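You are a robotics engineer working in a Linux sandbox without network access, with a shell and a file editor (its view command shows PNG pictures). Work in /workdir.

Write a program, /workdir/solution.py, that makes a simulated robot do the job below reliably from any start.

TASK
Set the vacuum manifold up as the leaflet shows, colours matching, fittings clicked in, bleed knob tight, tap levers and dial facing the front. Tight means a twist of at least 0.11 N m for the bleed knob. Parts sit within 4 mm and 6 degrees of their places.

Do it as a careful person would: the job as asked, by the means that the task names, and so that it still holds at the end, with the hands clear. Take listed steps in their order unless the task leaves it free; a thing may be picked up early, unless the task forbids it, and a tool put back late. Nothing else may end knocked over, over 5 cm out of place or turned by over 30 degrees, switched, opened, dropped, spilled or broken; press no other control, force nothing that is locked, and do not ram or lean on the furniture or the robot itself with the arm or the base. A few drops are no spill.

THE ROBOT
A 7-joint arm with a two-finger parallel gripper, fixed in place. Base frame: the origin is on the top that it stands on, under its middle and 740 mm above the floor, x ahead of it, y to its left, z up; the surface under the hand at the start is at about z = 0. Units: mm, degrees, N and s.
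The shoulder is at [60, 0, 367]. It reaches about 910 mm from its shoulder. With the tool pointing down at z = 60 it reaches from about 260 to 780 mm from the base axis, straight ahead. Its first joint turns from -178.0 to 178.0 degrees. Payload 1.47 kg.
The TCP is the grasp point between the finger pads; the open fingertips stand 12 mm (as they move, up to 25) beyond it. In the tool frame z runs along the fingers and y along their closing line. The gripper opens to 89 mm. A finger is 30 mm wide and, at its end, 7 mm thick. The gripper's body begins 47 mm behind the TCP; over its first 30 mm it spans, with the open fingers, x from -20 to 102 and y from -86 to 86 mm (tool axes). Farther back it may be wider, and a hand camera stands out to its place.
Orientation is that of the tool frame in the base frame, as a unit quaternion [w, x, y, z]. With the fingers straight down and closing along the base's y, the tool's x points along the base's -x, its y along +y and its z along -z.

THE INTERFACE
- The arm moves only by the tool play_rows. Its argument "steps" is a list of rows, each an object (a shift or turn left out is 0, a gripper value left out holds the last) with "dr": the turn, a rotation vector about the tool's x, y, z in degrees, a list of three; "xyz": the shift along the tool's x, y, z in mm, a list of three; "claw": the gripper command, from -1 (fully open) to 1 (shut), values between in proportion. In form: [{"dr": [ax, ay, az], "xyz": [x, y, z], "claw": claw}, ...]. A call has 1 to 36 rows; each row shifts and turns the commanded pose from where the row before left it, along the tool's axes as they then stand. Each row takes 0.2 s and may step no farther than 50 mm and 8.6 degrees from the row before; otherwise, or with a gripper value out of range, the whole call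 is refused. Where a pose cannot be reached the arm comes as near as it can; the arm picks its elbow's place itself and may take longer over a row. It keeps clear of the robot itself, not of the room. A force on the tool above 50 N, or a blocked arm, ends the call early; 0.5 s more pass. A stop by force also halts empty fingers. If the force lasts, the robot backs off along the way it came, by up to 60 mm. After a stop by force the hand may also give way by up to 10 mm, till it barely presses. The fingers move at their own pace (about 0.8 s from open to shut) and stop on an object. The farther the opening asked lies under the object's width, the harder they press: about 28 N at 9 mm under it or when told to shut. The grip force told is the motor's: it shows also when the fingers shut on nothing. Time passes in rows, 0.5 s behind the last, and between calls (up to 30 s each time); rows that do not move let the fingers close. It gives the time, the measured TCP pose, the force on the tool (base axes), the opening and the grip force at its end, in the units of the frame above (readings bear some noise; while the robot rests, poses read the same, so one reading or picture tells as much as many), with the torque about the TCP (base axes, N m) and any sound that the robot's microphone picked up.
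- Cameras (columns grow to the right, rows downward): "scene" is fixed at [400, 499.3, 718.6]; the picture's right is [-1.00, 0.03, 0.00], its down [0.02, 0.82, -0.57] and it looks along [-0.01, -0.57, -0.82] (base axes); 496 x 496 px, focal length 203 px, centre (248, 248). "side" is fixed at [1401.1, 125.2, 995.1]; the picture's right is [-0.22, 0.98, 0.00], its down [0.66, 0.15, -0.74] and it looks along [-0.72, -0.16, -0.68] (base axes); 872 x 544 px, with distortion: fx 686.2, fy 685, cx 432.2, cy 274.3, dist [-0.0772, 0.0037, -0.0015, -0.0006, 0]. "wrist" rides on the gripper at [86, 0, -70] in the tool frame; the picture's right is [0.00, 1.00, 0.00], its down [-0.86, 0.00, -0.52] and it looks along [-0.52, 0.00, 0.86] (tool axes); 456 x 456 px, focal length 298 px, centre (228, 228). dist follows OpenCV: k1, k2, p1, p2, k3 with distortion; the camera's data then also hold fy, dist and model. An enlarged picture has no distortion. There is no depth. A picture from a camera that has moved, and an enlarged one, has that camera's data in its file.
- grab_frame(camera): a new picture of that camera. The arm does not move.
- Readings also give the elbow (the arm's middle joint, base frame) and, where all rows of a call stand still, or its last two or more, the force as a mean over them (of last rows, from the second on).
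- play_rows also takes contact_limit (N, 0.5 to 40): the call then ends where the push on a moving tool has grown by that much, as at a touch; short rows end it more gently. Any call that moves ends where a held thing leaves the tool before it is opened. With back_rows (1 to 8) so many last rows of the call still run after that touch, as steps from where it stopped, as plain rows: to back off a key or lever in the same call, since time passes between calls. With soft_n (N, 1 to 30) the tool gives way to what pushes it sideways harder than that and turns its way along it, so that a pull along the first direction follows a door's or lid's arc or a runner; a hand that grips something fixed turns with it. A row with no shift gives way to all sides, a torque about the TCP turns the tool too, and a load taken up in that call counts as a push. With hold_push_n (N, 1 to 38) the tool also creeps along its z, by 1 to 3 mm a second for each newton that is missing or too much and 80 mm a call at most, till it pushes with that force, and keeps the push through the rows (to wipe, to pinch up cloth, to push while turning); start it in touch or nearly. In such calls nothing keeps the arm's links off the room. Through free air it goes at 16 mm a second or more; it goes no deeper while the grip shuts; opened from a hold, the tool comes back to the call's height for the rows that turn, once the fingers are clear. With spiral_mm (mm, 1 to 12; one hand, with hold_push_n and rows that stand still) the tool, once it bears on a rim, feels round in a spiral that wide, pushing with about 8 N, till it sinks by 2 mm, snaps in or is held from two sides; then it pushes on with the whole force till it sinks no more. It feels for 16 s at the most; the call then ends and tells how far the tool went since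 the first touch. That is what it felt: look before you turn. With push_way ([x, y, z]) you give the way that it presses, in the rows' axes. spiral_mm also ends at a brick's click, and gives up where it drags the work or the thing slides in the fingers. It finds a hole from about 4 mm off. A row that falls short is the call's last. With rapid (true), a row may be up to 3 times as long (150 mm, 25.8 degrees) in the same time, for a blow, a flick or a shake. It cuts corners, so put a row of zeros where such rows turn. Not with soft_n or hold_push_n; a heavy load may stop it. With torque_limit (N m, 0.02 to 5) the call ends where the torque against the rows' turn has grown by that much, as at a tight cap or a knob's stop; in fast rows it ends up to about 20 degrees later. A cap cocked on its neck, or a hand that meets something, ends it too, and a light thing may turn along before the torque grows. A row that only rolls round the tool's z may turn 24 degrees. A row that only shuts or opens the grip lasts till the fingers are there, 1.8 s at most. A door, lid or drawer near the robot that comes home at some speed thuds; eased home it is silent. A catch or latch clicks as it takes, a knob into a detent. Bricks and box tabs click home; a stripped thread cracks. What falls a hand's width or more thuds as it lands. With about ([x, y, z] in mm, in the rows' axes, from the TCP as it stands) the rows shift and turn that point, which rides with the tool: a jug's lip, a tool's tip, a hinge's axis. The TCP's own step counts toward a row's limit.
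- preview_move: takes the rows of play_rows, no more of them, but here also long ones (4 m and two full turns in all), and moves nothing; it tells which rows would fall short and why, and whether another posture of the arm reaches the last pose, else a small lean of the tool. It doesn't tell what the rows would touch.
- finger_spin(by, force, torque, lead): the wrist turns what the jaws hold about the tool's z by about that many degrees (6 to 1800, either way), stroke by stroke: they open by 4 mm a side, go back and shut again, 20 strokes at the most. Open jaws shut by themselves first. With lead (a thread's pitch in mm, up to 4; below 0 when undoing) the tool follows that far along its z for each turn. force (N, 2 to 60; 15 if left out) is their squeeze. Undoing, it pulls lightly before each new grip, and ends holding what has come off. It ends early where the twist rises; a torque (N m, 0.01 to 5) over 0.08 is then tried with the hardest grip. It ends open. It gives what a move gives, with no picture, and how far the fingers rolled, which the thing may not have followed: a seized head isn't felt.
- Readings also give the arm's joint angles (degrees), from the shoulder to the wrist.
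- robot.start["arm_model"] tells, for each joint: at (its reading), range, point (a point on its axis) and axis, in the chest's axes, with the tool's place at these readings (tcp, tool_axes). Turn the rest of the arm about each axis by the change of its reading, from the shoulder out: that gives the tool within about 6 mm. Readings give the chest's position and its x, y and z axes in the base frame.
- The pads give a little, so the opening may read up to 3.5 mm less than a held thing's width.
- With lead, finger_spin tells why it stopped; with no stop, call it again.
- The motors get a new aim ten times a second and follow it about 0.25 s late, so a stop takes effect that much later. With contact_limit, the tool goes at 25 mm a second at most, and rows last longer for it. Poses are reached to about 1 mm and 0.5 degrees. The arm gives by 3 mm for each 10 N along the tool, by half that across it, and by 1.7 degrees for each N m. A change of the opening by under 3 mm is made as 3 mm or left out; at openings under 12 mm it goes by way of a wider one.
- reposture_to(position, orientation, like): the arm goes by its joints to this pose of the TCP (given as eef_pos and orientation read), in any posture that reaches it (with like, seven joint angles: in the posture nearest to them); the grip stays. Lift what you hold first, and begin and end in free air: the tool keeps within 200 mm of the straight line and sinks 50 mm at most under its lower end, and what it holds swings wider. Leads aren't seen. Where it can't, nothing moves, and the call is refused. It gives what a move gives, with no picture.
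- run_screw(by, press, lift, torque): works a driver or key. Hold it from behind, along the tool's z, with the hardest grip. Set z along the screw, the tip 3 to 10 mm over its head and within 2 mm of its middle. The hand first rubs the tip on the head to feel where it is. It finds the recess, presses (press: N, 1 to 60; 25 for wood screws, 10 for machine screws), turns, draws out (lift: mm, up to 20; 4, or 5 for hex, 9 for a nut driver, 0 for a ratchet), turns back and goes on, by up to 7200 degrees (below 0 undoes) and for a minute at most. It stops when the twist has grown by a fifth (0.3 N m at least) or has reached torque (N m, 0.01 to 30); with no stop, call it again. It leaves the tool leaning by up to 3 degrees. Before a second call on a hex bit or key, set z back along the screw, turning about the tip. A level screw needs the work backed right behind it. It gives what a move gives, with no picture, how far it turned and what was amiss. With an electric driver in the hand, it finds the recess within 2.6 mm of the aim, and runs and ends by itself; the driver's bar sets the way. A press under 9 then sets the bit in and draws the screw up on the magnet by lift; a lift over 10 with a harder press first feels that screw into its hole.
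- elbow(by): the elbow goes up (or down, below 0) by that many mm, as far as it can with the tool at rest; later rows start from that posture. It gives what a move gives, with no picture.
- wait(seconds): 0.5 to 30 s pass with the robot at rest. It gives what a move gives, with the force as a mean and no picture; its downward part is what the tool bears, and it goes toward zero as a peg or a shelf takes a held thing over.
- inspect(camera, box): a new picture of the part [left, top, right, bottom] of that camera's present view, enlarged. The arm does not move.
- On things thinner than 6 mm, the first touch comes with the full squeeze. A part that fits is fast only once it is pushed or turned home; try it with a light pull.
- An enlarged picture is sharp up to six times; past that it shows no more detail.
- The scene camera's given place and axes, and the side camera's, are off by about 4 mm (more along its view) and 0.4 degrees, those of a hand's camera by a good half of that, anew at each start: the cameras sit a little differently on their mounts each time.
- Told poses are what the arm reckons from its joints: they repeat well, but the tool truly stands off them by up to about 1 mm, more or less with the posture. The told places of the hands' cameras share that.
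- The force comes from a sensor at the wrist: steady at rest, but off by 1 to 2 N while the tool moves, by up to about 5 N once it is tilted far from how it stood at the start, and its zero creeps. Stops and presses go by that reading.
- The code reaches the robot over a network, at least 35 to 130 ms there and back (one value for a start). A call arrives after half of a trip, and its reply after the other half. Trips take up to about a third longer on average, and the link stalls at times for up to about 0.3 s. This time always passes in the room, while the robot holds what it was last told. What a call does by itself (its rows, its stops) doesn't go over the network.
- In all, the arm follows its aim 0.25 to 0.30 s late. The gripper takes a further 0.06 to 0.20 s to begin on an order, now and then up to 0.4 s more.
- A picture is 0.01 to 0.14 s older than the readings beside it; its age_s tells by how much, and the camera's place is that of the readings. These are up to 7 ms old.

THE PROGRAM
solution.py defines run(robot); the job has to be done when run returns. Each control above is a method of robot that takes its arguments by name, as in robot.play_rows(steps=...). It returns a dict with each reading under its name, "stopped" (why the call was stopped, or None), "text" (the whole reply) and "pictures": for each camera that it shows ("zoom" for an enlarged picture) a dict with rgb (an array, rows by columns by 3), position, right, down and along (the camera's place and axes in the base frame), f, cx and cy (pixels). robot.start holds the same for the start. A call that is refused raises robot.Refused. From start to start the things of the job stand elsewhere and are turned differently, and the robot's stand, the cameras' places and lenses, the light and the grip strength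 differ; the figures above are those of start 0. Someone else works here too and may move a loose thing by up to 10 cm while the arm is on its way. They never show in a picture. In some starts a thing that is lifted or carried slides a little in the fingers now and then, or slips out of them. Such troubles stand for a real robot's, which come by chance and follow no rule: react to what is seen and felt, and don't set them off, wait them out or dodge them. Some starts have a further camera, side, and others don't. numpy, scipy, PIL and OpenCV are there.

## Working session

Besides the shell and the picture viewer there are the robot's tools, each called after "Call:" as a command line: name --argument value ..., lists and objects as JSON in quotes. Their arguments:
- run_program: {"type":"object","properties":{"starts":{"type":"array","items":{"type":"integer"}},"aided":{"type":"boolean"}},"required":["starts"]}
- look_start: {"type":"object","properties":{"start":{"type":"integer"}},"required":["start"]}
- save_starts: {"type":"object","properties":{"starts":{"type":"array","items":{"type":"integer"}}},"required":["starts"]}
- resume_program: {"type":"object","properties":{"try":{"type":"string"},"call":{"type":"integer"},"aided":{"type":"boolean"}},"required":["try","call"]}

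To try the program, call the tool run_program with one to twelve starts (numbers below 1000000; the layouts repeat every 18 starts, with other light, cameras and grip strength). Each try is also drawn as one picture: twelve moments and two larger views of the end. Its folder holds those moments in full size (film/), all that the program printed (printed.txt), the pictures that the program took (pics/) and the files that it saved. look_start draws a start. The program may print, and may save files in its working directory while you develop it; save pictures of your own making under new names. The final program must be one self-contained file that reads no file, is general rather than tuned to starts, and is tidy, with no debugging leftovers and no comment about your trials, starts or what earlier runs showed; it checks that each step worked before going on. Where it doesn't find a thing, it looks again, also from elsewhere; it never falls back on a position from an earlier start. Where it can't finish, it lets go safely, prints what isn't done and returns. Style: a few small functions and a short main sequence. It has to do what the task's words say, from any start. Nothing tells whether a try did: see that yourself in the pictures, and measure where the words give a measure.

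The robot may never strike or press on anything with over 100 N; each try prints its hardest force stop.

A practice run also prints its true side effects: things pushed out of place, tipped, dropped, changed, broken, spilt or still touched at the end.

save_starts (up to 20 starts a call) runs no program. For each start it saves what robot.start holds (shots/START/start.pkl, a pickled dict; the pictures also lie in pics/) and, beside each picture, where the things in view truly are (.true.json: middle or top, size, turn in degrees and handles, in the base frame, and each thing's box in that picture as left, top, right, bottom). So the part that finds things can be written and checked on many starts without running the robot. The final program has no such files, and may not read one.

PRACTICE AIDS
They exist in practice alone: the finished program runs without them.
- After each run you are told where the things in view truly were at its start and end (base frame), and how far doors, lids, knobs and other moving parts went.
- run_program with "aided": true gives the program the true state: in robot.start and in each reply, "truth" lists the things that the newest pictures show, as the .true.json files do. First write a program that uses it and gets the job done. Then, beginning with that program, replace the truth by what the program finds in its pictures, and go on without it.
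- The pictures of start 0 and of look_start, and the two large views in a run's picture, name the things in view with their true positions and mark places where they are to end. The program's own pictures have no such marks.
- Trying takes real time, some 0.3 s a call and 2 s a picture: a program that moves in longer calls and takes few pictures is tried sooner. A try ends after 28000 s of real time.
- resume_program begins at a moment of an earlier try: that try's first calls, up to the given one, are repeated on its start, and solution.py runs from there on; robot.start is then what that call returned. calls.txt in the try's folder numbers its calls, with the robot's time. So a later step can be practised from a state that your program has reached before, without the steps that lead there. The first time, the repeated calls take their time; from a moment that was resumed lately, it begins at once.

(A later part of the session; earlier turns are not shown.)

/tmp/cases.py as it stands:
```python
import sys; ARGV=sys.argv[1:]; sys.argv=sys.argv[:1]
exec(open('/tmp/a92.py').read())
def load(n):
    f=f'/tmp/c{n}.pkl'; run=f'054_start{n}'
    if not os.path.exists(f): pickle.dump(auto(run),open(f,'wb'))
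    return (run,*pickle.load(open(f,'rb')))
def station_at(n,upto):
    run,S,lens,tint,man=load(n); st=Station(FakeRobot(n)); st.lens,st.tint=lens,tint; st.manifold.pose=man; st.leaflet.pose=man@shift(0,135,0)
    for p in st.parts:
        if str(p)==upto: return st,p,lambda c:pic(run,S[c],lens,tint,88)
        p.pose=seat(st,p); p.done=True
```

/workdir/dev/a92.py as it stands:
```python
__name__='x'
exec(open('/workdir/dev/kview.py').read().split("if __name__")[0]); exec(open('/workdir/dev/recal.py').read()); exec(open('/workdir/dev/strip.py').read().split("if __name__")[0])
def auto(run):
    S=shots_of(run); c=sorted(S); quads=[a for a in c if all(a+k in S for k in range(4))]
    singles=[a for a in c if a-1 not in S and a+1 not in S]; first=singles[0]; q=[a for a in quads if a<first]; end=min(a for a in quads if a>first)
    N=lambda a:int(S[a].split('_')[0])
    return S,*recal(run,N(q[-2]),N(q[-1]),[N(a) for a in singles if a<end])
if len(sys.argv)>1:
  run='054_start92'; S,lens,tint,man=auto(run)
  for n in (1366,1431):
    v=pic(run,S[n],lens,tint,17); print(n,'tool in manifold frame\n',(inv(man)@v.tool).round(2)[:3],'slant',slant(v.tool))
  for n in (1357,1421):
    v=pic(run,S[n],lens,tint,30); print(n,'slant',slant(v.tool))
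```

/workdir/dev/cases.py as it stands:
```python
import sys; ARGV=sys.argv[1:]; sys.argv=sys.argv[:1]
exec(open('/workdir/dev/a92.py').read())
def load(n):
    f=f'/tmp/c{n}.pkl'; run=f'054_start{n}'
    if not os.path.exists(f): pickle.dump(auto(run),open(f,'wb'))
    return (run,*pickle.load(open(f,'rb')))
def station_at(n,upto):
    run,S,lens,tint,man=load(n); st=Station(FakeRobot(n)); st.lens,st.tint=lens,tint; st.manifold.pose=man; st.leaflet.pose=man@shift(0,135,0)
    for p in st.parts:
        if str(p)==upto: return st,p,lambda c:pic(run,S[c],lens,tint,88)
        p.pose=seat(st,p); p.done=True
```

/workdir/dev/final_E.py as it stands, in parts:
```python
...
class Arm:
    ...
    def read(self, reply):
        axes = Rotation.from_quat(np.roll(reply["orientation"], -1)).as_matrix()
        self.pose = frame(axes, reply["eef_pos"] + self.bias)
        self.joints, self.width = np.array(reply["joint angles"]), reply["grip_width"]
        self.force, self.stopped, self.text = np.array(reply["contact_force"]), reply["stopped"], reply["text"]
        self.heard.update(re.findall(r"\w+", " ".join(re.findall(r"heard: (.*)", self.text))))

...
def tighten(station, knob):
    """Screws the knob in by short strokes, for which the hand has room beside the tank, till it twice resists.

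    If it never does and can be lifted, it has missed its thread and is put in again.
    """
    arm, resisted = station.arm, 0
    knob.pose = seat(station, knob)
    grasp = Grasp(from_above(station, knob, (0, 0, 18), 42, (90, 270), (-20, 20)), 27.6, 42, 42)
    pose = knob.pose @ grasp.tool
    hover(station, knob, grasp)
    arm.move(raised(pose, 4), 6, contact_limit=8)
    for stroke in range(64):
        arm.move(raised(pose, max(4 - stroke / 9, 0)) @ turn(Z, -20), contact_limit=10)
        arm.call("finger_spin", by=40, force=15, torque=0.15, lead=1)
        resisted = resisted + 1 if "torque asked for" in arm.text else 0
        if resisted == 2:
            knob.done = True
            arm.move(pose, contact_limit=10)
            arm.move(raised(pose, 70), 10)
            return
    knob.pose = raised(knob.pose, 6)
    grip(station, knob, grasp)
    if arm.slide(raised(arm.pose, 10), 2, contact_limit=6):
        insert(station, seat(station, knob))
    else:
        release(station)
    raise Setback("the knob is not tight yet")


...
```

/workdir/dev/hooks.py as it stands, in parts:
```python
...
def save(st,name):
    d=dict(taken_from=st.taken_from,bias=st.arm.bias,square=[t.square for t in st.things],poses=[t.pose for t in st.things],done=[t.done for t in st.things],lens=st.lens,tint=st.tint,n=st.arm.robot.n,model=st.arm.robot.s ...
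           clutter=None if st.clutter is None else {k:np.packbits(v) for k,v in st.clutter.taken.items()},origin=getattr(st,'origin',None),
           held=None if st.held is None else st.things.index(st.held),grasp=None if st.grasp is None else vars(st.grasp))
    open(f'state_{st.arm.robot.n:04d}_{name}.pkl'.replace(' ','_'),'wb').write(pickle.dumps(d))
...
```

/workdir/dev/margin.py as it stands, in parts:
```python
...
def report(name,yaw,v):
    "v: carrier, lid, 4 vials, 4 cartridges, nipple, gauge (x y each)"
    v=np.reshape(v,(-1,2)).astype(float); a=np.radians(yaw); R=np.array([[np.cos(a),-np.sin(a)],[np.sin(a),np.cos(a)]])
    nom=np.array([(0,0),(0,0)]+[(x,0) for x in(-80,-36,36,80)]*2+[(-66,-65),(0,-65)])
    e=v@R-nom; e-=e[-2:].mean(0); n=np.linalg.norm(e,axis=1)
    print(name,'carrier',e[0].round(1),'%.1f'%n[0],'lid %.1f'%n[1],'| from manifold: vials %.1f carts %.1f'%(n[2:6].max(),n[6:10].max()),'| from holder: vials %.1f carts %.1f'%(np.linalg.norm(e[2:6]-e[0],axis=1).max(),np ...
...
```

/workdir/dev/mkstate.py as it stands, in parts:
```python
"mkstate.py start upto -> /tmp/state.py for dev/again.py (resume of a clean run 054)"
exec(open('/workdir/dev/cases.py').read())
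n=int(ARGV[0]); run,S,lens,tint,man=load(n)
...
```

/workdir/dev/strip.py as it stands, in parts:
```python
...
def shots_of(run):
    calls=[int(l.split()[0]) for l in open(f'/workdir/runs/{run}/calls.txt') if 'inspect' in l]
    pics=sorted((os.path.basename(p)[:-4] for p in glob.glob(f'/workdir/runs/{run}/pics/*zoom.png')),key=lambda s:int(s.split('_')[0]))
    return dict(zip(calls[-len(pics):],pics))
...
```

```bash
cd /workdir; cmp solution.py dev/final_E.py && cmp solution.py runs/064_start126/solution.py && echo "solution.py is the tested file"; grep -n -E "open\(|pickle|truth|note[_(]|imwrite|import os" solution.py; grep -n "print(" solution.py; export OMP_NUM_THREADS=1; cat > /tmp/t18.py <<'E'
exec(open('/workdir/dev/cases.py').read())
exec(open('/workdir/dev/margin.py').read())
T={115:(-45.5,[518,-119,517,-121,462,-63,493,-94,542,-145,573,-177,460,-64,491,-95,542,-146,573,-178,424,-117,471,-164]),
116:(-135,[518,189,517,188,575,246,544,215,492,164,461,133,573,245,542,214,491,163,459,132,518,282,472,235]),
117:(0,[350,282,349,282,270,283,313,281,386,282,430,281,269,282,313,281,385,281,429,281,284,217,350,217]),
118:(0.5,[400,282,399,282,319,281,364,281,436,282,480,282,319,282,363,282,435,283,479,283,334,217,400,218]),
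119:(0,[350,282,350,282,270,283,315,283,387,283,431,282,270,282,314,282,386,282,429,281,284,217,350,217]),
120:(-45,[518,-49,517,-47,462,8,493,-24,543,-74,574,-105,460,10,491,-21,542,-72,574,-103,425,-47,472,-94]),
121:(-45,[446,-48,446,-48,391,9,422,-23,472,-73,504,-105,390,9,421,-22,471,-73,502,-105,354,-47,400,-94]),
122:(90,[119,-450,117,-450,119,-530,118,-486,118,-414,117,-370,117,-530,117,-486,117,-413,117,-369,183,-516,183,-450]),
123:(0,[351,332,351,331,271,332,315,332,387,332,430,331,271,330,315,331,387,331,431,331,284,267,350,267]),
124:(0,[400,332,400,330,319,333,364,332,436,332,481,332,320,330,364,330,436,329,480,329,334,267,400,267]),
125:(0,[301,332,299,331,221,331,265,331,337,331,381,332,219,332,263,331,335,330,379,330,234,267,300,267]),
126:(180,[499,-232,499,-233,579,-232,535,-233,464,-233,419,-232,578,-233,534,-233,462,-232,418,-232,566,-167,500,-167])}
from PIL import Image
ims=[]
for n,(yaw,v) in T.items():
    report(n,yaw,v); run=f'064_start{n}'
    sp=[(int(l.split()[0]),float(l.split()[1])) for l in open(f'/workdir/runs/{run}/calls.txt') if 'finger_spin' in l]
    S=shots_of(run); c=[k for k in sorted(S) if k>sp[-1][0]][:1]
    print('    strokes',len(sp),np.diff([t for _,t in sp])[-3:].round(1))
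    for im in (Image.open(f'/workdir/runs/{run}/pics/{S[c[0]]}.png'),Image.open(f'/workdir/runs/{run}/film.png').crop((760,600,1160,1000))):
        im=cv2.resize(np.array(im.convert('RGB')),(230,230),interpolation=cv2.INTER_AREA)
        cv2.putText(im,str(n),(4,16),0,.6,(255,0,255),2); ims.append(im)
Image.fromarray(np.vstack([np.hstack(ims[i:i+6]) for i in range(0,24,6)])).save('/tmp/knobs2.png')
E
python3 -u /tmp/t18.py
```

```text
solution.py is the tested file
1930:            print(f"Setback: {setback}.")
1946:    print("Not done: " + ", ".join(map(str, to_do)) if to_do else "The manifold is set up.")
115 carrier [1.1 0.4] 1.1 lid 2.5 | from manifold: vials 1.9 carts 2.7 | from holder: vials 1.4 carts 0.9
    strokes 49 [ 7.8 14.3 13.2]
116 carrier [-0.1  0.4] 0.4 lid 1.4 | from manifold: vials 1.0 carts 2.2 | from holder: vials 0.8 carts 1.5
    strokes 49 [ 7.6 13.5 12.6]
117 carrier [0. 0.] 0.0 lid 1.0 | from manifold: vials 1.4 carts 1.4 | from holder: vials 1.4 carts 1.0
    strokes 49 [ 7.6 14.  13.1]
118 carrier [ 0.6 -0.8] 1.0 lid 0.9 | from manifold: vials 1.6 carts 0.6 | from holder: vials 1.0 carts 0.7
    strokes 49 [ 7.6 14.1 12.8]
119 carrier [0. 0.] 0.0 lid 0.0 | from manifold: vials 1.4 carts 1.4 | from holder: vials 1.4 carts 1.4
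    strokes 49 [ 7.9 13.8 13. ]
120 carrier [ 0.9 -0.7] 1.1 lid 1.2 | from manifold: vials 1.7 carts 2.0 | from holder: vials 0.8 carts 0.8
    strokes 49 [ 7.5 13.5 12.6]
121 carrier [-0.1 -0.3] 0.3 lid 0.3 | from manifold: vials 1.3 carts 1.0 | from holder: vials 1.6 carts 0.7
    strokes 49 [ 7.5 13.8 12.8]
122 carrier [ 0. -1.] 1.0 lid 1.0 | from manifold: vials 1.0 carts 1.4 | from holder: vials 2.0 carts 1.0
    strokes 49 [ 8.  13.5 12.8]
123 carrier [1. 0.] 1.0 lid 1.4 | from manifold: vials 1.0 carts 2.2 | from holder: vials 1.4 carts 1.0
    strokes 49 [ 7.9 13.6 12.6]
124 carrier [0. 0.] 0.0 lid 2.0 | from manifold: vials 1.4 carts 3.0 | from holder: vials 1.4 carts 1.0
    strokes 49 [ 7.5 13.7 12.6]
125 carrier [1. 0.] 1.0 lid 1.4 | from manifold: vials 1.4 carts 2.2 | from holder: vials 1.0 carts 1.0
    strokes 49 [ 7.6 13.6 12.6]
126 carrier [1. 0.] 1.0 lid 1.4 | from manifold: vials 1.4 carts 2.2 | from holder: vials 1.4 carts 1.4
    strokes 49 [ 7.6 13.8 12.8]
```

View /tmp/knobs2.png

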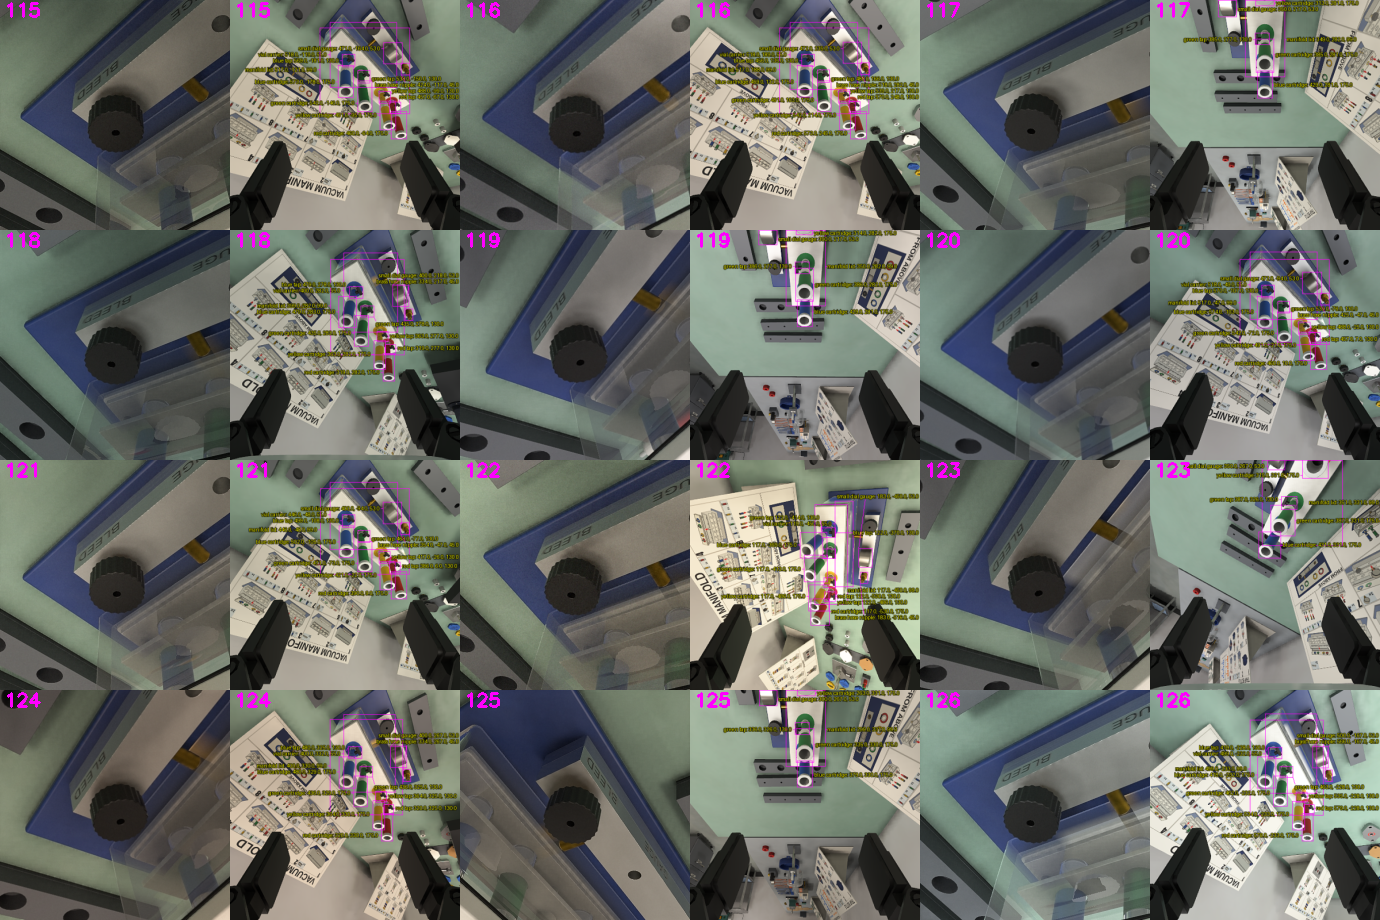

